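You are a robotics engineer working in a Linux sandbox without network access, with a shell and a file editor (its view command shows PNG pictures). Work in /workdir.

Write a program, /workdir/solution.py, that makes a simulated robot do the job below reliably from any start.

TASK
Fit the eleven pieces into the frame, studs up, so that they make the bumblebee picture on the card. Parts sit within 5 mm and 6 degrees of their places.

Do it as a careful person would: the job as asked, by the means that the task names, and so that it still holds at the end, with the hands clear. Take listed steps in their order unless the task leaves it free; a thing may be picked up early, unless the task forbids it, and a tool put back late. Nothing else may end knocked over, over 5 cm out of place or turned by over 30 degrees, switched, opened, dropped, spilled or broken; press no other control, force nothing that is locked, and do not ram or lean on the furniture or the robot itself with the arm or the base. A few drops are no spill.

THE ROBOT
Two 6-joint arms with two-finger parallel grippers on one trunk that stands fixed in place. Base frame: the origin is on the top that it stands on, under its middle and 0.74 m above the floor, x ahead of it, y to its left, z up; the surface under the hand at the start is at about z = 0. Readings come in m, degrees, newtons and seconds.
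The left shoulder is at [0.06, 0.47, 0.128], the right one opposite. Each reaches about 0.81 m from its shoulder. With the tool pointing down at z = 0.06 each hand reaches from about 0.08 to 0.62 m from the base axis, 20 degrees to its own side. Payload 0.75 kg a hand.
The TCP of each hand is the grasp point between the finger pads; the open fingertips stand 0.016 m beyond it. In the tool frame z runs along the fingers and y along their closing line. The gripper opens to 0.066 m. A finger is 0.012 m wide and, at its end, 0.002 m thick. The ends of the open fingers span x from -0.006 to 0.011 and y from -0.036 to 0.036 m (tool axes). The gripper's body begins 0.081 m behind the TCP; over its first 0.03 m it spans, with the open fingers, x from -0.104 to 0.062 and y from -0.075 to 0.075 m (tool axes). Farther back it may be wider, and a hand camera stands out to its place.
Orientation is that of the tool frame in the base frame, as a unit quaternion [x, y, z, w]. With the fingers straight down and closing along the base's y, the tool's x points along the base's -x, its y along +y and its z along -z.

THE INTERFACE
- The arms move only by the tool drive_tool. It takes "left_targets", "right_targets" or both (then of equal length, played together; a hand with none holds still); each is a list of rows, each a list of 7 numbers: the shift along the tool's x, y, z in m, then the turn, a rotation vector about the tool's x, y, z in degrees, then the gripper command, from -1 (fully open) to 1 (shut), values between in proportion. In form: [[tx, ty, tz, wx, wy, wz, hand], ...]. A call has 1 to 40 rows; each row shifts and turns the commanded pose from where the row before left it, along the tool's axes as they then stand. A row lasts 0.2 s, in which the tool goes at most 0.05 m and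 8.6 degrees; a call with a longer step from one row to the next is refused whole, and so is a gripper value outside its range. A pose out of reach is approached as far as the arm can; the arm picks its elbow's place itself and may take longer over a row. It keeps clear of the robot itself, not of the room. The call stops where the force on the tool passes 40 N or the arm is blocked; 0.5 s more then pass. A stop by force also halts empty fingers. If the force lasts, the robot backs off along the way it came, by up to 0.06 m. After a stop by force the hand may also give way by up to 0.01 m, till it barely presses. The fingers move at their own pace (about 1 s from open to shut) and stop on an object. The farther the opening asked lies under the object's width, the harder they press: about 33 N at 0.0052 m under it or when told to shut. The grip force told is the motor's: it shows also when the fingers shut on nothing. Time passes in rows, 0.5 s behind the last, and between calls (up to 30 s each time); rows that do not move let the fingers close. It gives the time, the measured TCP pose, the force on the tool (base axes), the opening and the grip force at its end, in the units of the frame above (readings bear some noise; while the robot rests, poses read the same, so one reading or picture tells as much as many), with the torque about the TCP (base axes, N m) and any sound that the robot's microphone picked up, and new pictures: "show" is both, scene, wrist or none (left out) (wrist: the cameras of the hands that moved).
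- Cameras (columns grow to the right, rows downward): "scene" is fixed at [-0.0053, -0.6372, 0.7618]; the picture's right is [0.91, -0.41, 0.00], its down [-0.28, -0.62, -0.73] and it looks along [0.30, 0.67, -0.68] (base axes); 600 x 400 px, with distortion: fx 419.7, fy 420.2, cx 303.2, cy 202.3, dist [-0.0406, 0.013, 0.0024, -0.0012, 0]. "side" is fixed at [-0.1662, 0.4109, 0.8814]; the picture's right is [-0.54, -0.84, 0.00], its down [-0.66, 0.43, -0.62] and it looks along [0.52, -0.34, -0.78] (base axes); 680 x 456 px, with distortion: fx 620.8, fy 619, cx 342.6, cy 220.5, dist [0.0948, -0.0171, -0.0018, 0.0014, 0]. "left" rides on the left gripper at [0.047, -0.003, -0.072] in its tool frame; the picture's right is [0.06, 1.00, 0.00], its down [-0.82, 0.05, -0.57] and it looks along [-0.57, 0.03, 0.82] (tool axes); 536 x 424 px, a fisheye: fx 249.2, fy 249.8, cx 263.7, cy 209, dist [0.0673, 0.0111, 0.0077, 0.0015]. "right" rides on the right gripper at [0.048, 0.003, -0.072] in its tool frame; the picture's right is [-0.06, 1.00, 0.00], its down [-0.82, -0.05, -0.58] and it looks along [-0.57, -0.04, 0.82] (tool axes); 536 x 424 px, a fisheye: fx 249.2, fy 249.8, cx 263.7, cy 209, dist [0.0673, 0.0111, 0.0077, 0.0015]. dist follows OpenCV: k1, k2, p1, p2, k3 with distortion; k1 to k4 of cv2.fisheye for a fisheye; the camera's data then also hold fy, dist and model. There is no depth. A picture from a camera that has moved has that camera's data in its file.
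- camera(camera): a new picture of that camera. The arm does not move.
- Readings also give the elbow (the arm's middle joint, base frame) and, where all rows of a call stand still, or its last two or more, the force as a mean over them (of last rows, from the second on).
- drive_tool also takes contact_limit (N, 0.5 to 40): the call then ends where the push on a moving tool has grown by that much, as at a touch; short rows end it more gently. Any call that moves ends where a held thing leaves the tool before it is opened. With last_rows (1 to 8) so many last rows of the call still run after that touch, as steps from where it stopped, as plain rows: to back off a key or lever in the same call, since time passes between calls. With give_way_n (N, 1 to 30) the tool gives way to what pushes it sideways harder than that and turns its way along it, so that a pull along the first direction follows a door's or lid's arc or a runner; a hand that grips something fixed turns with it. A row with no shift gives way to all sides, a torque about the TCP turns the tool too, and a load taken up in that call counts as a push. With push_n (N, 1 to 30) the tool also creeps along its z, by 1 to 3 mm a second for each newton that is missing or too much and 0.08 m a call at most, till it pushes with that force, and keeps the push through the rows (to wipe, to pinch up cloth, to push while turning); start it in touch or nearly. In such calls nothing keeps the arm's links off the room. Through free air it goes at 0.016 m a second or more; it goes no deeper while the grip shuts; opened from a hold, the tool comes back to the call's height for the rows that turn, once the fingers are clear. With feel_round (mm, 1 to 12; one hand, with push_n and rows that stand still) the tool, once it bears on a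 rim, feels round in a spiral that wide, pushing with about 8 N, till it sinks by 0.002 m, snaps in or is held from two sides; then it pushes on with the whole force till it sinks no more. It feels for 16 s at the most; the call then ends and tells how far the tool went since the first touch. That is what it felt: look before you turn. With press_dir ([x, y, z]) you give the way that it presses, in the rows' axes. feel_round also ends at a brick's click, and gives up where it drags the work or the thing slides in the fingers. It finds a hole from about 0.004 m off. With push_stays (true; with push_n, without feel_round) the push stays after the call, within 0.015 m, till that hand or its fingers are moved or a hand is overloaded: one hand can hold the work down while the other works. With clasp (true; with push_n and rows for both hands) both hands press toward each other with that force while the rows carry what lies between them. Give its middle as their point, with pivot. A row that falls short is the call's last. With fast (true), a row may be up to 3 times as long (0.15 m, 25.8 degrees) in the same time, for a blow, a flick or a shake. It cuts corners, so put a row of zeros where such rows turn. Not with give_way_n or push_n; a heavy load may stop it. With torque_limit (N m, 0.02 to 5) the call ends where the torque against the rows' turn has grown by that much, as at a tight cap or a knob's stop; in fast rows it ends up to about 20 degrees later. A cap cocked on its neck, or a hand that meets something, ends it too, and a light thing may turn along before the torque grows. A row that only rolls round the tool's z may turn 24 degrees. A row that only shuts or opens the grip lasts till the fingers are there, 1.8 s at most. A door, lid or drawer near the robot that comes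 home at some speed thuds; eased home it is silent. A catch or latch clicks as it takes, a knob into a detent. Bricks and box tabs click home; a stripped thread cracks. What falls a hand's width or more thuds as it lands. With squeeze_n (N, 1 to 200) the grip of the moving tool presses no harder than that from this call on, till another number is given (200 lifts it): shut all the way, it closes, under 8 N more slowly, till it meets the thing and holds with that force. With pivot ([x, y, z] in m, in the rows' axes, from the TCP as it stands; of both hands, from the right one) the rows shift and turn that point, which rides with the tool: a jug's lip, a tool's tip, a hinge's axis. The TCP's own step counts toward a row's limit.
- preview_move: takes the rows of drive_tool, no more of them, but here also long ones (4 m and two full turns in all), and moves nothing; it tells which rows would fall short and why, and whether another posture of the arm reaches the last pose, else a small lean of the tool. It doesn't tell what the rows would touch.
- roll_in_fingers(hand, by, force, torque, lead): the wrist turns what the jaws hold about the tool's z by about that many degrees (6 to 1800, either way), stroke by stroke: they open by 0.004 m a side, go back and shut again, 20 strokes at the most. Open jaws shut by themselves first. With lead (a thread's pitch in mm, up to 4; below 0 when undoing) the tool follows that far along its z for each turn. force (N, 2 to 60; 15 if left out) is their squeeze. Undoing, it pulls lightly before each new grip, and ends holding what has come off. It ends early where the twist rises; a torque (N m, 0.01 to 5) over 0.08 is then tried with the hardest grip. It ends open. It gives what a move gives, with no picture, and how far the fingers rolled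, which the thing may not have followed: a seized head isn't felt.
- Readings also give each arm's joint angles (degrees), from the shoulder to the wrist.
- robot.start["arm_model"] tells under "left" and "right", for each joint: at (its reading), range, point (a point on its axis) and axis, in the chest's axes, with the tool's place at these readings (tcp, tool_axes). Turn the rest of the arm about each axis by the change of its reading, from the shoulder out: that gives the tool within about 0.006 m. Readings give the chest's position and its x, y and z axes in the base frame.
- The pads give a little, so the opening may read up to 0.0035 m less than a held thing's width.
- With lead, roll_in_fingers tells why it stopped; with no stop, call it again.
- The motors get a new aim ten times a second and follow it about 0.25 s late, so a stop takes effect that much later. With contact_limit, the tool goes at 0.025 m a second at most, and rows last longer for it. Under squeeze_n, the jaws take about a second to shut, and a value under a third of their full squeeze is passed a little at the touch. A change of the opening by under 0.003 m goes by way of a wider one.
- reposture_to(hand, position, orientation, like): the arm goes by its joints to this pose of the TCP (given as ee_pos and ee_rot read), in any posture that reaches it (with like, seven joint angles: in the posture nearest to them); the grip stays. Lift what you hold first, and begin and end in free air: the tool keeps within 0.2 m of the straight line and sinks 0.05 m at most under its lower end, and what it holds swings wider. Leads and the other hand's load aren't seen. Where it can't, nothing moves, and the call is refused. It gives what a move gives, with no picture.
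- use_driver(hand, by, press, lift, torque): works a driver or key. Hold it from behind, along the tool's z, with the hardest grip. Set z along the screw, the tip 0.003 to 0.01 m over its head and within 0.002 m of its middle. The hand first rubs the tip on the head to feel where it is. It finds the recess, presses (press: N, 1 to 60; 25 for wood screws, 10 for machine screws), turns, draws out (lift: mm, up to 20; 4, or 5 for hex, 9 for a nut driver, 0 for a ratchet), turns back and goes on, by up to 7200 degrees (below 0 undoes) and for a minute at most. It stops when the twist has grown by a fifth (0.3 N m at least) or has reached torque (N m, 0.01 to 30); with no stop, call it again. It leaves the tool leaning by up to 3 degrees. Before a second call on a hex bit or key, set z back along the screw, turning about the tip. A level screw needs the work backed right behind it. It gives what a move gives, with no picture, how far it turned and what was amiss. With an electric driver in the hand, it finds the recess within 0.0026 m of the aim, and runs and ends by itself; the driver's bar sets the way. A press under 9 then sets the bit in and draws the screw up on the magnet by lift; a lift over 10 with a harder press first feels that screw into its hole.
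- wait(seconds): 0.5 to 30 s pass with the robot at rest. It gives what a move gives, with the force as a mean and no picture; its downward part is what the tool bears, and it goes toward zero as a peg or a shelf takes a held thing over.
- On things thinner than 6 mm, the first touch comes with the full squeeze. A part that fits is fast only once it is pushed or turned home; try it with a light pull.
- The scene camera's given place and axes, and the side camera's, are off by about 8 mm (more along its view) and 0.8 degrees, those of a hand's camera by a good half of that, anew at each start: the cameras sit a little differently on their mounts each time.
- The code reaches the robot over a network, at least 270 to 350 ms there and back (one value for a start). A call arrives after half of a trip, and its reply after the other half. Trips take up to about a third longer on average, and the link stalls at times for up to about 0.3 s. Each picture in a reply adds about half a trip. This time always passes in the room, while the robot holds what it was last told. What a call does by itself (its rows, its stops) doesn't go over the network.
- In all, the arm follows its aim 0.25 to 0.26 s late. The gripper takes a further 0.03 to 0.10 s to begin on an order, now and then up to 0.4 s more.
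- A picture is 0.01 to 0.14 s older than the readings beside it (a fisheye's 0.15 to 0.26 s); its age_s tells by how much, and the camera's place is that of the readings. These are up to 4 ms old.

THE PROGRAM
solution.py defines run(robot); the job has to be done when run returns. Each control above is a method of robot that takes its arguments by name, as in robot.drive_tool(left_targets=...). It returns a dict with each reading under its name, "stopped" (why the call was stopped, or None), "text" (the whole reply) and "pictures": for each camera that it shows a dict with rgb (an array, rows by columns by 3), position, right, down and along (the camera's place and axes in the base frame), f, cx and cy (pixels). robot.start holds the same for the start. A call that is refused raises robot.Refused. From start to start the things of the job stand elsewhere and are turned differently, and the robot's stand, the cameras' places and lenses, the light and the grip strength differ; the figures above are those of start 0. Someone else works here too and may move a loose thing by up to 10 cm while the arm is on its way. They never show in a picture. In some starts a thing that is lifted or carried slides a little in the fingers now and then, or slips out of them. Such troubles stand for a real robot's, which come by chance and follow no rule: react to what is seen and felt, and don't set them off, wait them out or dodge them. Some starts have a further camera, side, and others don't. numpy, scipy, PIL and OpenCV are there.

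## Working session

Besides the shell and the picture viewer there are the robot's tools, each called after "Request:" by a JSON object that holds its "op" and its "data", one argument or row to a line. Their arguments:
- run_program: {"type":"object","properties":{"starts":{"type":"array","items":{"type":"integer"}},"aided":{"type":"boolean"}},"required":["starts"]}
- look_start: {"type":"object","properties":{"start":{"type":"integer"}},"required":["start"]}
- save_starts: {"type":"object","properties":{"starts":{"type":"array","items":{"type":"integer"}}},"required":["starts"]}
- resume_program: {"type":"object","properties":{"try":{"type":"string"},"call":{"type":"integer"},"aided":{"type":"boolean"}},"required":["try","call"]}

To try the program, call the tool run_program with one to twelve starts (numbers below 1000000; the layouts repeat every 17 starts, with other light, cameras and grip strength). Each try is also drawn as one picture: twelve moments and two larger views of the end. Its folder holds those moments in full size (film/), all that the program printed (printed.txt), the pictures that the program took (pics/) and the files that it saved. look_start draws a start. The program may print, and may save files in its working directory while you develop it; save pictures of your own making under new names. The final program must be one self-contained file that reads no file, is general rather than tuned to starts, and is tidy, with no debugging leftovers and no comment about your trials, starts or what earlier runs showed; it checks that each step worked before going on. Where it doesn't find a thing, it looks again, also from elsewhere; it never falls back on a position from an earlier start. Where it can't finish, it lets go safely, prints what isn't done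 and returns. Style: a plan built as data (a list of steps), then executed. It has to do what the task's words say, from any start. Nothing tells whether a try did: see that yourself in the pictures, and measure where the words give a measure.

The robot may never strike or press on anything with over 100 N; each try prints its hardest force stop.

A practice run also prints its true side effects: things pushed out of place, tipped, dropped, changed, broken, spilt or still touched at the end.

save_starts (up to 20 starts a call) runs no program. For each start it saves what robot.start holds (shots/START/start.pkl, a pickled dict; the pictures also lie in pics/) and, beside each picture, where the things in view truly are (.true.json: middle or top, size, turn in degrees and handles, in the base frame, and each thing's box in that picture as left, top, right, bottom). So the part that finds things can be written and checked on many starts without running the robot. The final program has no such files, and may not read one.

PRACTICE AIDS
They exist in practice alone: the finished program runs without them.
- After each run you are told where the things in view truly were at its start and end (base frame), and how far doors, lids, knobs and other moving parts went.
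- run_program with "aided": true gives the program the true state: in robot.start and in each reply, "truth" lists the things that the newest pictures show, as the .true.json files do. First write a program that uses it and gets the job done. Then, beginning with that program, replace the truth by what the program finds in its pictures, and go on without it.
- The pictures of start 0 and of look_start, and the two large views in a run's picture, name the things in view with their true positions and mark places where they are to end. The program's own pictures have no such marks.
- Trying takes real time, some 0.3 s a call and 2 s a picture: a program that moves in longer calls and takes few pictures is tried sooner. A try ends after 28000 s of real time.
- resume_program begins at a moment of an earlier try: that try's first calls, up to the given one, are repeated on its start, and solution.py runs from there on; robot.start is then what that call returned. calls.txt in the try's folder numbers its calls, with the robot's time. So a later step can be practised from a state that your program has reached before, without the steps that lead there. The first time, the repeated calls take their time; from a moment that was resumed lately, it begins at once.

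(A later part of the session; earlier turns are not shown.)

Request:
{"op": "run_program", "data": {
  "starts": [224,225,226,227,228,229,230,231,232,233,234,235],
  "aided": true
}}

```text
start 224: the program ran to its end; ended at 1048 s after 499 calls; force stops 0; side effects: none; picture: runs/023_start224/film.png
truly, at the start (base frame, m): mosaic frame middle [0.365, 0.005, 0.018], turned -90.0 degrees; hooked mosaic piece middle [0.452, 0.214, 0.018], turned -89.0 degrees; chunky mosaic piece middle [0.385, -0.227, 0.018], turned -169.0 degrees; square mosaic piece middle [0.227, 0.02, 0.018], turned 148.0 degrees; large corner mosaic piece middle [0.09, -0.306, 0.009], turned -98.0 degrees; long stepped mosaic piece middle [0.281, -0.326, 0.018], turned -74.0 degrees; pronged mosaic piece middle [0.345, 0.317, 0.018], turned 98.0 degrees; straight mosaic piece middle [0.167, -0.223, 0.009], turned 91.0 degrees; short stepped mosaic piece middle [0.535, -0.301, 0.009], turned -149.0 degrees; small corner mosaic piece middle [0.374, 0.164, 0.018], turned -94.0 degrees; branched mosaic piece middle [0.417, 0.443, 0.009], turned 20.0 degrees; notched mosaic piece middle [0.252, 0.258, 0.018], turned -47.0 degrees; grey project board middle [0.345, 0.005, 0.007], turned -90.0 degrees; picture card middle [0.63, 0.005, 0.133], turned -90.0 degrees
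truly, at the end (base frame, m): mosaic frame middle [0.365, 0.005, 0.018], turned -90.0 degrees; hooked mosaic piece middle [0.399, 0.075, 0.026], turned -90.0 degrees; chunky mosaic piece middle [0.4, 0.052, 0.026], turned -90.0 degrees; square mosaic piece middle [0.412, 0.004, 0.026], turned -90.0 degrees; large corner mosaic piece middle [0.401, -0.055, 0.026], turned -89.0 degrees; long stepped mosaic piece middle [0.388, -0.02, 0.026], turned -90.0 degrees; pronged mosaic piece middle [0.352, -0.067, 0.026], turned -90.0 degrees; straight mosaic piece middle [0.352, 0.052, 0.026], turned -90.0 degrees; short stepped mosaic piece middle [0.34, -0.008, 0.026], turned -90.0 degrees; small corner mosaic piece middle [0.317, 0.076, 0.026], turned -90.0 degrees; branched mosaic piece middle [0.317, 0.028, 0.026], turned -90.0 degrees; notched mosaic piece middle [0.317, -0.056, 0.026], turned -90.0 degrees; red t-shirt middle [0.315, 0.699, 0.024], its own corners (two of the hem, then the upper outer ends) [[0.345, 0.706, 0.001], [0.323, 0.718, 0.001], [0.266, 0.675, 0.001], [0.331, 0.779, 0.007]], the middle of its top edge [0.316, 0.638, 0.01], 23% lying open; teal t-shirt middle [0.072, 0.708, 0.028], its own corners (two of the hem, then the upper outer ends) [[0.037, 0.746, 0.002], [0.097, 0.733, 0.002], [0.114, 0.773, 0.011], [0.006, 0.686, 0.001]], the middle of its top edge [0.098, 0.652, 0.015], 20% lying open
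Trouble: staged drop.
Trouble: the right arm did not get there: stopped in row 8 (right hand): the held thing left the tool; the commanded pose is now the measured one.
Trouble: the right arm did not get there: stopped in row 8 (right hand): the held thing left the tool; the commanded pose is now the measured one.
Trouble: staged drop.
All eleven pieces lie in their places.
t=1047 pics 134

start 225: the program ran to its end; ended at 835 s after 407 calls; force stops 0; side effects: none; picture: runs/023_start225/film.png
truly, at the start (base frame, m): mosaic frame middle [0.315, 0.055, 0.018], turned -90.0 degrees; hooked mosaic piece middle [0.412, 0.354, 0.018], turned -152.0 degrees; chunky mosaic piece middle [0.02, -0.217, 0.009], turned 34.0 degrees; square mosaic piece middle [0.058, 0.187, 0.009], turned 106.0 degrees; large corner mosaic piece middle [0.475, -0.393, 0.009], turned 0.0 degrees; long stepped mosaic piece middle [0.305, -0.285, 0.018], turned -93.0 degrees; pronged mosaic piece middle [0.269, 0.234, 0.018], turned 86.0 degrees; straight mosaic piece middle [0.217, -0.121, 0.018], turned -108.0 degrees; short stepped mosaic piece middle [0.332, -0.164, 0.018], turned 26.0 degrees; small corner mosaic piece middle [0.093, 0.267, 0.009], turned -19.0 degrees; branched mosaic piece middle [0.295, 0.375, 0.018], turned -90.0 degrees; notched mosaic piece middle [0.211, 0.403, 0.018], turned -46.0 degrees; grey project board middle [0.295, 0.055, 0.007], turned -90.0 degrees; picture card middle [0.58, 0.055, 0.133], turned -90.0 degrees
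truly, at the end (base frame, m): mosaic frame middle [0.315, 0.055, 0.018], turned -90.0 degrees; hooked mosaic piece middle [0.349, 0.126, 0.026], turned -90.0 degrees; chunky mosaic piece middle [0.35, 0.102, 0.026], turned -90.0 degrees; square mosaic piece middle [0.364, 0.054, 0.026], turned -90.0 degrees; large corner mosaic piece middle [0.351, -0.006, 0.026], turned -90.0 degrees; long stepped mosaic piece middle [0.339, 0.03, 0.026], turned -90.0 degrees; pronged mosaic piece middle [0.303, -0.017, 0.026], turned -90.0 degrees; straight mosaic piece middle [0.302, 0.102, 0.026], turned -90.0 degrees; short stepped mosaic piece middle [0.291, 0.042, 0.026], turned -90.0 degrees; small corner mosaic piece middle [0.267, 0.125, 0.026], turned -90.0 degrees; branched mosaic piece middle [0.267, 0.078, 0.026], turned -90.0 degrees; notched mosaic piece middle [0.267, -0.006, 0.026], turned -90.0 degrees; red t-shirt middle [0.265, 0.749, 0.024], its own corners (two of the hem, then the upper outer ends) [[0.295, 0.756, 0.001], [0.273, 0.768, 0.001], [0.216, 0.725, 0.001], [0.281, 0.829, 0.007]], the middle of its top edge [0.266, 0.688, 0.01], 23% lying open; teal t-shirt middle [0.022, 0.758, 0.028], its own corners (two of the hem, then the upper outer ends) [[-0.013, 0.796, 0.002], [0.047, 0.783, 0.002], [0.064, 0.823, 0.011], [-0.044, 0.736, 0.001]], the middle of its top edge [0.048, 0.702, 0.015], 20% lying open; grey project board middle [0.295, 0.055, 0.007], turned -90.0 degrees
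Trouble: staged drop.
Trouble: staged drop.
Trouble: the long stepped piece is not where it was seen before.
Trouble: staged drop.
All eleven pieces lie in their places.
t=835 pics 118

start 226: the program ran to its end; ended at 767 s after 360 calls; force stops 0; side effects: none; picture: runs/023_start226/film.png
truly, at the start (base frame, m): mosaic frame middle [0.281, -0.004, 0.018], turned -1.0 degrees; hooked mosaic piece middle [0.327, 0.254, 0.018], turned 62.0 degrees; chunky mosaic piece middle [0.123, -0.202, 0.018], turned 53.0 degrees; square mosaic piece middle [0.155, 0.194, 0.018], turned -126.0 degrees; large corner mosaic piece middle [0.166, -0.303, 0.018], turned -68.0 degrees; long stepped mosaic piece middle [0.543, -0.301, 0.009], turned 43.0 degrees; pronged mosaic piece middle [0.244, 0.189, 0.018], turned 179.0 degrees; straight mosaic piece middle [0.318, -0.206, 0.018], turned -114.0 degrees; short stepped mosaic piece middle [0.231, -0.208, 0.018], turned 0.0 degrees; small corner mosaic piece middle [0.365, 0.155, 0.018], turned 126.0 degrees; branched mosaic piece middle [0.231, 0.296, 0.018], turned -65.0 degrees; notched mosaic piece middle [0.142, 0.326, 0.018], turned 89.0 degrees; grey project board middle [0.24, -0.001, 0.007], turned -91.0 degrees; picture card middle [0.53, 0.005, 0.133], turned -90.0 degrees; red t-shirt middle [0.215, 0.699, 0.024], its own corners (two of the hem, then the upper outer ends) [[0.245, 0.706, 0.001], [0.223, 0.718, 0.001], [0.166, 0.675, 0.001], [0.231, 0.779, 0.007]], the middle of its top edge [0.216, 0.638, 0.01], 23% lying open
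truly, at the end (base frame, m): mosaic frame middle [0.281, -0.004, 0.018], turned -1.0 degrees; hooked mosaic piece middle [0.212, 0.031, 0.026], turned -1.0 degrees; chunky mosaic piece middle [0.235, 0.031, 0.026], turned -1.0 degrees; square mosaic piece middle [0.283, 0.043, 0.026], turned -1.0 degrees; large corner mosaic piece middle [0.342, 0.03, 0.026], turned -1.0 degrees; long stepped mosaic piece middle [0.306, 0.019, 0.026], turned -1.0 degrees; pronged mosaic piece middle [0.353, -0.018, 0.026], turned -1.0 degrees; straight mosaic piece middle [0.235, -0.017, 0.026], turned -1.0 degrees; short stepped mosaic piece middle [0.294, -0.029, 0.026], turned -1.0 degrees; small corner mosaic piece middle [0.21, -0.051, 0.026], turned -1.0 degrees; branched mosaic piece middle [0.258, -0.052, 0.026], turned -1.0 degrees; notched mosaic piece middle [0.341, -0.054, 0.026], turned -1.0 degrees; red t-shirt middle [0.215, 0.699, 0.024], its own corners (two of the hem, then the upper outer ends) [[0.245, 0.706, 0.001], [0.223, 0.718, 0.001], [0.166, 0.675, 0.001], [0.231, 0.779, 0.007]], the middle of its top edge [0.216, 0.638, 0.01], 23% lying open; teal t-shirt middle [-0.028, 0.708, 0.028], its own corners (two of the hem, then the upper outer ends) [[-0.063, 0.746, 0.002], [-0.003, 0.733, 0.002], [0.014, 0.773, 0.011], [-0.094, 0.686, 0.001]], the middle of its top edge [-0.002, 0.652, 0.015], 20% lying open
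Trouble: staged drop.
Trouble: staged drop.
Trouble: staged drop.
All eleven pieces lie in their places.
t=767 pics 99

start 227: the program ran to its end; ended at 986 s after 477 calls; force stops 0; side effects: none; picture: runs/023_start227/film.png
truly, at the start (base frame, m): mosaic frame middle [0.4, -0.007, 0.018], turned -92.0 degrees; hooked mosaic piece middle [0.424, 0.349, 0.018], turned 19.0 degrees; chunky mosaic piece middle [0.268, -0.189, 0.018], turned -125.0 degrees; square mosaic piece middle [0.243, 0.318, 0.018], turned -74.0 degrees; large corner mosaic piece middle [0.449, -0.342, 0.018], turned 164.0 degrees; long stepped mosaic piece middle [0.242, -0.318, 0.018], turned -90.0 degrees; pronged mosaic piece middle [0.333, 0.217, 0.018], turned 70.0 degrees; straight mosaic piece middle [0.091, -0.182, 0.009], turned -100.0 degrees; short stepped mosaic piece middle [0.319, -0.285, 0.018], turned 127.0 degrees; small corner mosaic piece middle [0.103, 0.186, 0.009], turned -166.0 degrees; branched mosaic piece middle [0.448, 0.235, 0.018], turned -9.0 degrees; notched mosaic piece middle [0.227, 0.452, 0.009], turned -150.0 degrees; red t-shirt middle [0.315, 0.699, 0.024], its own corners (two of the hem, then the upper outer ends) [[0.345, 0.706, 0.001], [0.323, 0.718, 0.001], [0.266, 0.675, 0.001], [0.331, 0.779, 0.007]], the middle of its top edge [0.316, 0.638, 0.01], 23% lying open
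truly, at the end (base frame, m): mosaic frame middle [0.4, -0.007, 0.018], turned -92.0 degrees; hooked mosaic piece middle [0.437, 0.063, 0.026], turned -92.0 degrees; chunky mosaic piece middle [0.437, 0.039, 0.026], turned -92.0 degrees; square mosaic piece middle [0.447, -0.008, 0.026], turned -92.0 degrees; large corner mosaic piece middle [0.433, -0.068, 0.026], turned -92.0 degrees; long stepped mosaic piece middle [0.422, -0.031, 0.026], turned -92.0 degrees; pronged mosaic piece middle [0.385, -0.079, 0.026], turned -91.0 degrees; straight mosaic piece middle [0.389, 0.04, 0.026], turned -92.0 degrees; short stepped mosaic piece middle [0.375, -0.019, 0.026], turned -91.0 degrees; small corner mosaic piece middle [0.355, 0.064, 0.026], turned -92.0 degrees; branched mosaic piece middle [0.353, 0.017, 0.026], turned -91.0 degrees; notched mosaic piece middle [0.35, -0.067, 0.026], turned -91.0 degrees; red t-shirt middle [0.315, 0.699, 0.024], its own corners (two of the hem, then the upper outer ends) [[0.345, 0.706, 0.001], [0.323, 0.718, 0.001], [0.266, 0.675, 0.001], [0.331, 0.779, 0.007]], the middle of its top edge [0.316, 0.638, 0.01], 23% lying open; teal t-shirt middle [0.072, 0.708, 0.028], its own corners (two of the hem, then the upper outer ends) [[0.037, 0.746, 0.002], [0.097, 0.733, 0.002], [0.114, 0.773, 0.011], [0.006, 0.686, 0.001]], the middle of its top edge [0.098, 0.652, 0.015], 20% lying open
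Trouble: staged drop.
Trouble: the right arm did not get there: stopped in row 12 (right hand): the held thing left the tool; the commanded pose is now the measured one.
Trouble: staged drop.
Trouble: the straight piece does not show.
Trouble: the straight piece does not show.
Trouble: the square piece is not where it was seen before.
Trouble: staged drop.
All eleven pieces lie in their places.
t=986 pics 132

start 228: the program ran to its end; ended at 895 s after 433 calls; force stops 0; side effects: none; picture: runs/023_start228/film.png
truly, at the start (base frame, m): mosaic frame middle [0.265, 0.005, 0.018], turned -90.0 degrees; hooked mosaic piece middle [0.479, 0.397, 0.009], turned 119.0 degrees; chunky mosaic piece middle [0.149, -0.179, 0.018], turned 54.0 degrees; square mosaic piece middle [0.129, 0.261, 0.018], turned -123.0 degrees; large corner mosaic piece middle [0.345, -0.32, 0.018], turned -90.0 degrees; long stepped mosaic piece middle [0.333, -0.459, 0.009], turned 17.0 degrees; pronged mosaic piece middle [0.245, 0.195, 0.018], turned -180.0 degrees; straight mosaic piece middle [0.217, -0.332, 0.018], turned -142.0 degrees; short stepped mosaic piece middle [0.236, -0.239, 0.018], turned -81.0 degrees; small corner mosaic piece middle [0.339, 0.23, 0.018], turned 107.0 degrees; branched mosaic piece middle [0.245, 0.325, 0.018], turned -90.0 degrees; notched mosaic piece middle [0.162, 0.332, 0.018], turned 177.0 degrees; red t-shirt middle [0.215, 0.699, 0.024], its own corners (two of the hem, then the upper outer ends) [[0.245, 0.706, 0.001], [0.223, 0.718, 0.001], [0.166, 0.675, 0.001], [0.231, 0.779, 0.007]], the middle of its top edge [0.216, 0.638, 0.01], 23% lying open
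truly, at the end (base frame, m): mosaic frame middle [0.265, 0.005, 0.018], turned -90.0 degrees; hooked mosaic piece middle [0.3, 0.076, 0.026], turned -90.0 degrees; chunky mosaic piece middle [0.3, 0.052, 0.026], turned -90.0 degrees; square mosaic piece middle [0.312, 0.005, 0.026], turned -90.0 degrees; large corner mosaic piece middle [0.3, -0.055, 0.026], turned -90.0 degrees; long stepped mosaic piece middle [0.289, -0.019, 0.026], turned -90.0 degrees; pronged mosaic piece middle [0.252, -0.067, 0.026], turned -90.0 degrees; straight mosaic piece middle [0.252, 0.052, 0.026], turned -90.0 degrees; short stepped mosaic piece middle [0.241, -0.007, 0.026], turned -90.0 degrees; small corner mosaic piece middle [0.217, 0.076, 0.026], turned -90.0 degrees; branched mosaic piece middle [0.217, 0.028, 0.026], turned -90.0 degrees; notched mosaic piece middle [0.217, -0.055, 0.026], turned -89.0 degrees; red t-shirt middle [0.215, 0.699, 0.024], its own corners (two of the hem, then the upper outer ends) [[0.245, 0.706, 0.001], [0.223, 0.718, 0.001], [0.166, 0.675, 0.001], [0.231, 0.779, 0.007]], the middle of its top edge [0.216, 0.638, 0.01], 23% lying open; teal t-shirt middle [-0.028, 0.708, 0.028], its own corners (two of the hem, then the upper outer ends) [[-0.063, 0.746, 0.002], [-0.003, 0.733, 0.002], [0.014, 0.773, 0.011], [-0.094, 0.686, 0.001]], the middle of its top edge [-0.002, 0.652, 0.015], 20% lying open
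Trouble: the frame does not show.
Trouble: staged drop.
Trouble: the long stepped piece is not where it was seen before.
Trouble: staged drop.
Trouble: staged drop.
All eleven pieces lie in their places.
t=895 pics 125

start 229: the program ran to its end; ended at 931 s after 450 calls; force stops 0; side effects: none; picture: runs/023_start229/film.png
truly, at the start (base frame, m): mosaic frame middle [0.304, 0.01, 0.018], turned 167.0 degrees; hooked mosaic piece middle [0.383, 0.295, 0.018], turned -114.0 degrees; chunky mosaic piece middle [0.047, -0.141, 0.009], turned 40.0 degrees; square mosaic piece middle [0.108, -0.045, 0.009], turned -6.0 degrees; large corner mosaic piece middle [0.489, -0.415, 0.009], turned 118.0 degrees; long stepped mosaic piece middle [0.1, -0.328, 0.009], turned -136.0 degrees; pronged mosaic piece middle [0.18, 0.242, 0.018], turned -80.0 degrees; straight mosaic piece middle [0.243, -0.156, 0.018], turned 11.0 degrees; short stepped mosaic piece middle [0.299, -0.297, 0.018], turned -94.0 degrees; small corner mosaic piece middle [0.4, 0.19, 0.018], turned 0.0 degrees; branched mosaic piece middle [0.28, 0.342, 0.018], turned -67.0 degrees; notched mosaic piece middle [0.072, 0.281, 0.009], turned 5.0 degrees; grey project board middle [0.295, 0.005, 0.007], turned -90.0 degrees; picture card middle [0.58, 0.005, 0.133], turned -90.0 degrees
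truly, at the end (base frame, m): mosaic frame middle [0.304, 0.01, 0.018], turned 167.0 degrees; hooked mosaic piece middle [0.365, -0.04, 0.026], turned 168.0 degrees; chunky mosaic piece middle [0.342, -0.035, 0.026], turned 167.0 degrees; square mosaic piece middle [0.294, -0.036, 0.026], turned 167.0 degrees; large corner mosaic piece middle [0.238, -0.011, 0.026], turned 167.0 degrees; long stepped mosaic piece middle [0.276, -0.007, 0.026], turned 167.0 degrees; pronged mosaic piece middle [0.237, 0.039, 0.026], turned 167.0 degrees; straight mosaic piece middle [0.353, 0.012, 0.026], turned 167.0 degrees; short stepped mosaic piece middle [0.297, 0.037, 0.026], turned 167.0 degrees; small corner mosaic piece middle [0.383, 0.042, 0.026], turned 168.0 degrees; branched mosaic piece middle [0.337, 0.052, 0.026], turned 167.0 degrees; notched mosaic piece middle [0.256, 0.071, 0.026], turned 167.0 degrees; red t-shirt middle [0.265, 0.699, 0.024], its own corners (two of the hem, then the upper outer ends) [[0.295, 0.706, 0.001], [0.273, 0.718, 0.001], [0.216, 0.676, 0.001], [0.281, 0.779, 0.007]], the middle of its top edge [0.266, 0.638, 0.01], 23% lying open; teal t-shirt middle [0.022, 0.708, 0.028], its own corners (two of the hem, then the upper outer ends) [[-0.013, 0.746, 0.002], [0.047, 0.733, 0.002], [0.063, 0.773, 0.011], [-0.044, 0.686, 0.001]], the middle of its top edge [0.048, 0.652, 0.015], 20% lying open
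Trouble: staged drop.
Trouble: the left arm did not get there: stopped in row 1 (left hand): the held thing left the tool; the commanded pose is now the measured one.
Trouble: the branched piece does not show.
Trouble: staged drop.
Trouble: the fingers have no room beside the straight piece.
Trouble: the right arm did not get there: stopped in row 1 (right hand): the held thing left the tool; the commanded pose is now the measured one.
Trouble: the long stepped piece does not show.
Trouble: staged drop.
Trouble: the left arm did not get there: stopped in row 9 (left hand): the held thing left the tool; the commanded pose is now the measured one.
All eleven pieces lie in their places.
t=931 pics 127

start 230: the program ran to its end; ended at 790 s after 390 calls; force stops 0; side effects: none; picture: runs/023_start230/film.png
truly, at the start (base frame, m): mosaic frame middle [0.315, 0.005, 0.018], turned -90.0 degrees; hooked mosaic piece middle [0.317, 0.325, 0.018], turned 15.0 degrees; chunky mosaic piece middle [0.271, -0.161, 0.018], turned 91.0 degrees; square mosaic piece middle [0.174, 0.208, 0.018], turned -126.0 degrees; large corner mosaic piece middle [0.395, -0.32, 0.018], turned -90.0 degrees; long stepped mosaic piece middle [0.029, -0.157, 0.009], turned 64.0 degrees; pronged mosaic piece middle [0.326, 0.188, 0.018], turned 143.0 degrees; straight mosaic piece middle [0.382, -0.205, 0.018], turned 64.0 degrees; short stepped mosaic piece middle [0.277, -0.275, 0.018], turned -91.0 degrees; small corner mosaic piece middle [0.42, 0.27, 0.018], turned -167.0 degrees; branched mosaic piece middle [0.173, 0.066, 0.018], turned -78.0 degrees; notched mosaic piece middle [0.204, 0.296, 0.018], turned 174.0 degrees; red t-shirt middle [0.265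, 0.699, 0.024], its own corners (two of the hem, then the upper outer ends) [[0.295, 0.706, 0.001], [0.273, 0.718, 0.001], [0.216, 0.675, 0.001], [0.281, 0.779, 0.007]], the middle of its top edge [0.266, 0.638, 0.01], 23% lying open
truly, at the end (base frame, m): mosaic frame middle [0.315, 0.005, 0.018], turned -90.0 degrees; hooked mosaic piece middle [0.349, 0.075, 0.026], turned -90.0 degrees; chunky mosaic piece middle [0.35, 0.052, 0.026], turned -90.0 degrees; square mosaic piece middle [0.363, 0.004, 0.026], turned -90.0 degrees; large corner mosaic piece middle [0.351, -0.055, 0.026], turned -90.0 degrees; long stepped mosaic piece middle [0.339, -0.02, 0.026], turned -90.0 degrees; pronged mosaic piece middle [0.303, -0.067, 0.026], turned -90.0 degrees; straight mosaic piece middle [0.302, 0.052, 0.026], turned -90.0 degrees; short stepped mosaic piece middle [0.291, -0.008, 0.026], turned -90.0 degrees; small corner mosaic piece middle [0.266, 0.075, 0.026], turned -90.0 degrees; branched mosaic piece middle [0.267, 0.027, 0.026], turned -90.0 degrees; notched mosaic piece middle [0.267, -0.056, 0.026], turned -90.0 degrees; red t-shirt middle [0.265, 0.699, 0.024], its own corners (two of the hem, then the upper outer ends) [[0.295, 0.706, 0.001], [0.273, 0.718, 0.001], [0.216, 0.675, 0.001], [0.281, 0.779, 0.007]], the middle of its top edge [0.266, 0.638, 0.01], 23% lying open; teal t-shirt middle [0.022, 0.708, 0.028], its own corners (two of the hem, then the upper outer ends) [[-0.013, 0.746, 0.002], [0.047, 0.733, 0.002], [0.064, 0.773, 0.011], [-0.044, 0.686, 0.001]], the middle of its top edge [0.048, 0.652, 0.015], 20% lying open
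Trouble: staged drop.
Trouble: staged drop.
Trouble: staged drop.
Trouble: the left arm did not get there: stopped in row 11 (left hand): the held thing left the tool; the commanded pose is now the measured one.
All eleven pieces lie in their places.
t=789 pics 110

start 231: the program ran to its end; ended at 807 s after 381 calls; force stops 0; side effects: none; picture: runs/023_start231/film.png
truly, at the start (base frame, m): mosaic frame middle [0.307, 0.061, 0.018], turned -96.0 degrees; hooked mosaic piece middle [0.45, 0.38, 0.018], turned 0.0 degrees; chunky mosaic piece middle [0.073, -0.25, 0.009], turned 149.0 degrees; square mosaic piece middle [0.235, 0.289, 0.018], turned -85.0 degrees; large corner mosaic piece middle [0.655, -0.242, 0.009], turned 106.0 degrees; long stepped mosaic piece middle [0.24, -0.265, 0.018], turned -90.0 degrees; pronged mosaic piece middle [0.345, 0.245, 0.018], turned 180.0 degrees; straight mosaic piece middle [0.463, 0.042, 0.018], turned -63.0 degrees; short stepped mosaic piece middle [0.338, -0.235, 0.018], turned 138.0 degrees; small corner mosaic piece middle [0.461, 0.267, 0.018], turned -23.0 degrees; branched mosaic piece middle [0.556, 0.389, 0.009], turned 74.0 degrees; notched mosaic piece middle [0.363, 0.378, 0.018], turned 133.0 degrees; grey project board middle [0.345, 0.055, 0.007], turned -90.0 degrees
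truly, at the end (base frame, m): mosaic frame middle [0.307, 0.061, 0.018], turned -96.0 degrees; hooked mosaic piece middle [0.349, 0.127, 0.026], turned -96.0 degrees; chunky mosaic piece middle [0.347, 0.104, 0.026], turned -96.0 degrees; square mosaic piece middle [0.353, 0.056, 0.026], turned -96.0 degrees; large corner mosaic piece middle [0.336, -0.002, 0.026], turned -96.0 degrees; long stepped mosaic piece middle [0.327, 0.034, 0.026], turned -96.0 degrees; pronged mosaic piece middle [0.287, -0.009, 0.026], turned -96.0 degrees; straight mosaic piece middle [0.3, 0.109, 0.026], turned -96.0 degrees; short stepped mosaic piece middle [0.282, 0.051, 0.026], turned -96.0 degrees; small corner mosaic piece middle [0.267, 0.136, 0.026], turned -96.0 degrees; branched mosaic piece middle [0.262, 0.089, 0.026], turned -97.0 degrees; notched mosaic piece middle [0.253, 0.006, 0.026], turned -96.0 degrees; red t-shirt middle [0.315, 0.749, 0.024], its own corners (two of the hem, then the upper outer ends) [[0.345, 0.756, 0.001], [0.323, 0.768, 0.001], [0.266, 0.725, 0.001], [0.331, 0.829, 0.007]], the middle of its top edge [0.316, 0.688, 0.01], 23% lying open; teal t-shirt middle [0.072, 0.758, 0.028], its own corners (two of the hem, then the upper outer ends) [[0.037, 0.796, 0.002], [0.097, 0.783, 0.002], [0.114, 0.823, 0.011], [0.006, 0.736, 0.001]], the middle of its top edge [0.098, 0.702, 0.015], 20% lying open
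Trouble: staged drop.
Trouble: staged drop.
Trouble: staged drop.
All eleven pieces lie in their places.
t=807 pics 105

start 232: the program ran to its end; ended at 775 s after 410 calls; force stops 0; side effects: none; picture: runs/023_start232/film.png
truly, at the start (base frame, m): mosaic frame middle [0.303, -0.009, 0.018], turned -93.0 degrees; hooked mosaic piece middle [0.425, 0.299, 0.018], turned 43.0 degrees; chunky mosaic piece middle [0.444, -0.058, 0.018], turned 158.0 degrees; square mosaic piece middle [0.122, 0.027, 0.009], turned 15.0 degrees; large corner mosaic piece middle [0.388, -0.286, 0.018], turned -28.0 degrees; long stepped mosaic piece middle [0.251, -0.245, 0.018], turned -173.0 degrees; pronged mosaic piece middle [0.317, 0.218, 0.018], turned -78.0 degrees; straight mosaic piece middle [0.568, -0.302, 0.009], turned 90.0 degrees; short stepped mosaic piece middle [0.118, -0.17, 0.009], turned -5.0 degrees; small corner mosaic piece middle [0.414, 0.208, 0.018], turned -148.0 degrees; branched mosaic piece middle [0.544, 0.334, 0.009], turned -110.0 degrees; notched mosaic piece middle [0.264, 0.339, 0.018], turned 135.0 degrees; grey project board middle [0.345, 0.005, 0.007], turned -90.0 degrees; picture card middle [0.63, 0.005, 0.133], turned -90.0 degrees
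truly, at the end (base frame, m): mosaic frame middle [0.303, -0.009, 0.018], turned -93.0 degrees; hooked mosaic piece middle [0.341, 0.061, 0.026], turned -93.0 degrees; chunky mosaic piece middle [0.341, 0.037, 0.026], turned -93.0 degrees; square mosaic piece middle [0.35, -0.012, 0.026], turned -93.0 degrees; large corner mosaic piece middle [0.335, -0.071, 0.026], turned -93.0 degrees; long stepped mosaic piece middle [0.325, -0.035, 0.026], turned -93.0 degrees; pronged mosaic piece middle [0.287, -0.08, 0.026], turned -93.0 degrees; straight mosaic piece middle [0.293, 0.038, 0.026], turned -93.0 degrees; short stepped mosaic piece middle [0.279, -0.02, 0.026], turned -93.0 degrees; small corner mosaic piece middle [0.259, 0.064, 0.026], turned -93.0 degrees; branched mosaic piece middle [0.257, 0.016, 0.026], turned -93.0 degrees; notched mosaic piece middle [0.252, -0.067, 0.026], turned -93.0 degrees; red t-shirt middle [0.315, 0.699, 0.024], its own corners (two of the hem, then the upper outer ends) [[0.345, 0.706, 0.001], [0.323, 0.718, 0.001], [0.266, 0.675, 0.001], [0.331, 0.779, 0.007]], the middle of its top edge [0.316, 0.638, 0.01], 23% lying open; teal t-shirt middle [0.072, 0.708, 0.028], its own corners (two of the hem, then the upper outer ends) [[0.037, 0.746, 0.002], [0.097, 0.733, 0.002], [0.114, 0.773, 0.011], [0.006, 0.686, 0.001]], the middle of its top edge [0.098, 0.652, 0.015], 20% lying open
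Trouble: staged drop.
Trouble: staged drop.
Trouble: staged drop.
All eleven pieces lie in their places.
t=775 pics 114

start 233: the program ran to its end; ended at 946 s after 462 calls; force stops 0; side effects: none; picture: runs/023_start233/film.png
truly, at the start (base frame, m): mosaic frame middle [0.338, 0.038, 0.018], turned 7.0 degrees; hooked mosaic piece middle [0.431, 0.314, 0.018], turned 174.0 degrees; chunky mosaic piece middle [0.114, -0.158, 0.009], turned 54.0 degrees; square mosaic piece middle [0.248, 0.208, 0.018], turned -113.0 degrees; large corner mosaic piece middle [0.417, -0.288, 0.018], turned -77.0 degrees; long stepped mosaic piece middle [0.257, -0.199, 0.018], turned 101.0 degrees; pronged mosaic piece middle [0.361, 0.217, 0.018], turned 20.0 degrees; straight mosaic piece middle [0.319, -0.318, 0.018], turned -45.0 degrees; short stepped mosaic piece middle [0.33, -0.206, 0.018], turned -87.0 degrees; small corner mosaic piece middle [0.533, 0.362, 0.009], turned -78.0 degrees; branched mosaic piece middle [0.329, 0.347, 0.018], turned 89.0 degrees; notched mosaic piece middle [0.094, 0.323, 0.009], turned 91.0 degrees; grey project board middle [0.345, 0.005, 0.007], turned -90.0 degrees; red t-shirt middle [0.315, 0.699, 0.024], its own corners (two of the hem, then the upper outer ends) [[0.345, 0.706, 0.001], [0.323, 0.718, 0.001], [0.266, 0.675, 0.001], [0.331, 0.779, 0.007]], the middle of its top edge [0.316, 0.638, 0.01], 23% lying open; picture card middle [0.621, -0.021, 0.133], turned -91.0 degrees; teal t-shirt middle [0.072, 0.708, 0.028], its own corners (two of the hem, then the upper outer ends) [[0.037, 0.746, 0.002], [0.097, 0.733, 0.002], [0.114, 0.773, 0.011], [0.006, 0.686, 0.001]], the middle of its top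 edge [0.098, 0.652, 0.015], 20% lying open
truly, at the end (base frame, m): mosaic frame middle [0.338, 0.038, 0.018], turned 7.0 degrees; hooked mosaic piece middle [0.263, 0.063, 0.026], turned 7.0 degrees; chunky mosaic piece middle [0.286, 0.067, 0.026], turned 7.0 degrees; square mosaic piece middle [0.332, 0.084, 0.026], turned 7.0 degrees; large corner mosaic piece middle [0.393, 0.081, 0.026], turned 7.0 degrees; long stepped mosaic piece middle [0.359, 0.063, 0.026], turned 7.0 degrees; pronged mosaic piece middle [0.411, 0.034, 0.026], turned 7.0 degrees; straight mosaic piece middle [0.293, 0.019, 0.026], turned 8.0 degrees; short stepped mosaic piece middle [0.354, 0.015, 0.026], turned 7.0 degrees; small corner mosaic piece middle [0.274, -0.019, 0.026], turned 8.0 degrees; branched mosaic piece middle [0.321, -0.013, 0.026], turned 7.0 degrees; notched mosaic piece middle [0.404, -0.003, 0.026], turned 7.0 degrees; red t-shirt middle [0.315, 0.699, 0.024], its own corners (two of the hem, then the upper outer ends) [[0.345, 0.706, 0.001], [0.323, 0.718, 0.001], [0.266, 0.675, 0.001], [0.331, 0.779, 0.007]], the middle of its top edge [0.316, 0.638, 0.01], 23% lying open; teal t-shirt middle [0.072, 0.708, 0.028], its own corners (two of the hem, then the upper outer ends) [[0.037, 0.746, 0.002], [0.097, 0.733, 0.002], [0.114, 0.773, 0.011], [0.006, 0.686, 0.001]], the middle of its top edge [0.098, 0.652, 0.015], 20% lying open
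Trouble: staged drop.
Trouble: staged drop.
Trouble: staged drop.
Trouble: the right arm did not get there: stopped in row 1 (right hand): the held thing left the tool; the commanded pose is now the measured one.
Trouble: the straight piece does not show.
Trouble: the left hand is empty.
All eleven pieces lie in their places.
t=946 pics 125

start 234: the program ran to its end; ended at 1903 s after 868 calls; force stops 0; side effects: none; picture: runs/023_start234/film.png
truly, at the start (base frame, m): mosaic frame middle [0.328, -0.006, 0.018], turned 82.0 degrees; hooked mosaic piece middle [0.414, 0.18, 0.018], turned 6.0 degrees; chunky mosaic piece middle [0.09, -0.158, 0.009], turned 34.0 degrees; square mosaic piece middle [0.107, 0.22, 0.009], turned 147.0 degrees; large corner mosaic piece middle [0.461, -0.484, 0.009], turned 94.0 degrees; long stepped mosaic piece middle [0.43, -0.303, 0.018], turned 134.0 degrees; pronged mosaic piece middle [0.266, 0.187, 0.018], turned -60.0 degrees; straight mosaic piece middle [0.249, -0.205, 0.018], turned -152.0 degrees; short stepped mosaic piece middle [0.312, -0.336, 0.018], turned 140.0 degrees; small corner mosaic piece middle [0.52, 0.428, 0.009], turned -80.0 degrees; branched mosaic piece middle [0.36, 0.285, 0.018], turned -5.0 degrees; notched mosaic piece middle [0.232, 0.3, 0.018], turned -61.0 degrees; grey project board middle [0.345, 0.005, 0.007], turned -90.0 degrees; red t-shirt middle [0.315, 0.699, 0.024], its own corners (two of the hem, then the upper outer ends) [[0.345, 0.706, 0.001], [0.323, 0.718, 0.001], [0.266, 0.675, 0.001], [0.331, 0.779, 0.007]], the middle of its top edge [0.316, 0.638, 0.01], 23% lying open
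truly, at the end (base frame, m): mosaic frame middle [0.328, -0.006, 0.018], turned 82.0 degrees; hooked mosaic piece middle [0.149, -0.035, 0.009], turned 29.0 degrees; chunky mosaic piece middle [0.287, -0.049, 0.026], turned 83.0 degrees; square mosaic piece middle [0.282, 0.0, 0.026], turned 82.0 degrees; large corner mosaic piece middle [0.301, 0.057, 0.026], turned 82.0 degrees; long stepped mosaic piece middle [0.308, 0.021, 0.026], turned 82.0 degrees; pronged mosaic piece middle [0.35, 0.063, 0.026], turned 83.0 degrees; straight mosaic piece middle [0.335, -0.054, 0.026], turned 82.0 degrees; short stepped mosaic piece middle [0.354, 0.003, 0.026], turned 83.0 degrees; small corner mosaic piece middle [0.366, -0.082, 0.026], turned 82.0 degrees; branched mosaic piece middle [0.373, -0.035, 0.026], turned 83.0 degrees; notched mosaic piece middle [0.384, 0.048, 0.026], turned 83.0 degrees; grey project board middle [0.345, 0.005, 0.007], turned -90.0 degrees; picture card middle [0.624, 0.005, 0.133], turned -89.0 degrees
are piece where it lies.
Trouble: no hand can grip or nudge the square piece where it lies.
Trouble: no hand can grip or nudge the square piece where it lies.
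Trouble: no hand can grip or nudge the square piece where it lies.
Trouble: no hand can grip or nudge the square piece where it lies.
Traceback (most recent call last):
  File "/workdir/tracer.py", line 136, in main
    try: dev.run(robot)
         ~~~~~~~^^^^^^^
  File "/workdir/src/80_job.py", line 337, in run
    if not any(succeeds(step, job, *arguments) for _ in range(2)):
           ~~~^^^^^^^^^^^^^^^^^^^^^^^^^^^^^^^^^^^^^^^^^^^^^^^^^^^
  File "/workdir/src/80_job.py", line 337, in <genexpr>
    if not any(succeeds(step, job, *arguments) for _ in range(2)):
               ~~~~~~~~^^^^^^^^^^^^^^^^^^^^^^^
  File "/workdir/src/80_job.py", line 24, in succeeds
    action(*arguments)
    ~~~~~~^^^^^^^^^^^^
  File "/workdir/src/80_job.py", line 308, in fit_in
    self.settle(MEANWHILE)
    ~~~~~~~~~~~^^^^^^^^^^^
  File "/workdir/src/80_job.py", line 271, in settle
    if not succeeds(self.advance, piece, limits):
           ~~~~~~~~^^^^^^^^^^^^^^^^^^^^^^^^^^^^^
  File "/workdir/src/80_job.py", line 24, in succeeds
    action(*arguments)
    ~~~~~~^^^^^^^^^^^^
  File "/workdir/src/80_job.py", line 246, in advance
    if body in self.scene.unsure and not self.locate(body):
                                         ~~~~~~~~~~~^^^^^^
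  File "/workdir/src/80_job.py", line 96, in locate
    self.travel(arm, tip, WIDEST)
    ~~~~~~~~~~~^^^^^^^^^^^^^^^^^^
  File "/workdir/src/80_job.py", line 66, in travel
    self.move(arm, goal, opening)
    ~~~~~~~~~^^^^^^^^^^^^^^^^^^^^
  File "/workdir/src/80_job.py", line 54, in move
    arm.follow(self.planner.route(arm, within_reach(arm, goal)))
    ~~~~~~~~~~^^^^^^^^^^^^^^^^^^^^^^^^^^^^^^^^^^^^^^^^^^^^^^^^^^
  File "/workdir/tracer.py", line 106, in follow
    _follow(a,tips)
    ~~~~~~~^^^^^^^^
  File "/workdir/src/50_arm.py", line 188, in follow
    self.drive([goal - self.friction.lag(goal, 0) for goal in goals])
    ~~~~~~~~~~^^^^^^^^^^^^^^^^^^^^^^^^^^^^^^^^^^^^^^^^^^^^^^^^^^^^^^^
  File "/workdir/src/50_arm.py", line 171, in drive
    reply = self.call(self.robot.drive_tool, **{f"{self.side}_targets": rows[part].tolist()})
  File "/workdir/tracer.py", line 11, in call
    if STATE['t']>CAP or time.time()-T0>REAL: say('CAP'); raise KeyboardInterrupt
                                                          ^^^^^^^^^^^^^^^^^^^^^^^
KeyboardInterrupt
t=1903 pics 307

start 235: the program ran to its end; ended at 796 s after 402 calls; force stops 0; side effects: none; picture: runs/023_start235/film.png
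truly, at the start (base frame, m): mosaic frame middle [0.404, 0.034, 0.018], turned -88.0 degrees; hooked mosaic piece middle [0.506, 0.461, 0.009], turned 123.0 degrees; chunky mosaic piece middle [0.126, -0.186, 0.009], turned -153.0 degrees; square mosaic piece middle [0.454, 0.35, 0.018], turned 62.0 degrees; large corner mosaic piece middle [0.386, -0.311, 0.018], turned -124.0 degrees; long stepped mosaic piece middle [0.599, -0.34, 0.009], turned -133.0 degrees; pronged mosaic piece middle [0.351, 0.332, 0.018], turned -11.0 degrees; straight mosaic piece middle [0.452, -0.129, 0.018], turned -151.0 degrees; short stepped mosaic piece middle [0.241, -0.325, 0.018], turned 8.0 degrees; small corner mosaic piece middle [0.248, 0.082, 0.018], turned 179.0 degrees; branched mosaic piece middle [0.241, 0.25, 0.018], turned -171.0 degrees; notched mosaic piece middle [0.24, 0.33, 0.018], turned 90.0 degrees; red t-shirt middle [0.315, 0.699, 0.024], its own corners (two of the hem, then the upper outer ends) [[0.345, 0.706, 0.001], [0.323, 0.718, 0.001], [0.266, 0.675, 0.001], [0.331, 0.779, 0.007]], the middle of its top edge [0.316, 0.638, 0.01], 23% lying open
truly, at the end (base frame, m): mosaic frame middle [0.404, 0.034, 0.018], turned -88.0 degrees; hooked mosaic piece middle [0.438, 0.106, 0.026], turned -89.0 degrees; chunky mosaic piece middle [0.438, 0.082, 0.026], turned -88.0 degrees; square mosaic piece middle [0.451, 0.035, 0.026], turned -89.0 degrees; large corner mosaic piece middle [0.441, -0.024, 0.026], turned -88.0 degrees; long stepped mosaic piece middle [0.428, 0.011, 0.026], turned -88.0 degrees; pronged mosaic piece middle [0.394, -0.038, 0.026], turned -88.0 degrees; straight mosaic piece middle [0.39, 0.08, 0.026], turned -88.0 degrees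; short stepped mosaic piece middle [0.381, 0.021, 0.026], turned -88.0 degrees; small corner mosaic piece middle [0.354, 0.103, 0.026], turned -88.0 degrees; branched mosaic piece middle [0.356, 0.055, 0.026], turned -88.0 degrees; notched mosaic piece middle [0.358, -0.028, 0.026], turned -88.0 degrees; red t-shirt middle [0.315, 0.699, 0.024], its own corners (two of the hem, then the upper outer ends) [[0.345, 0.706, 0.001], [0.323, 0.718, 0.001], [0.266, 0.675, 0.001], [0.331, 0.779, 0.007]], the middle of its top edge [0.316, 0.638, 0.01], 23% lying open; teal t-shirt middle [0.072, 0.708, 0.028], its own corners (two of the hem, then the upper outer ends) [[0.037, 0.746, 0.002], [0.097, 0.733, 0.002], [0.114, 0.773, 0.011], [0.006, 0.686, 0.001]], the middle of its top edge [0.098, 0.652, 0.015], 20% lying open
Trouble: staged drop.
Trouble: staged drop.
Trouble: staged drop.
All eleven pieces lie in their places.
t=796 pics 112
```

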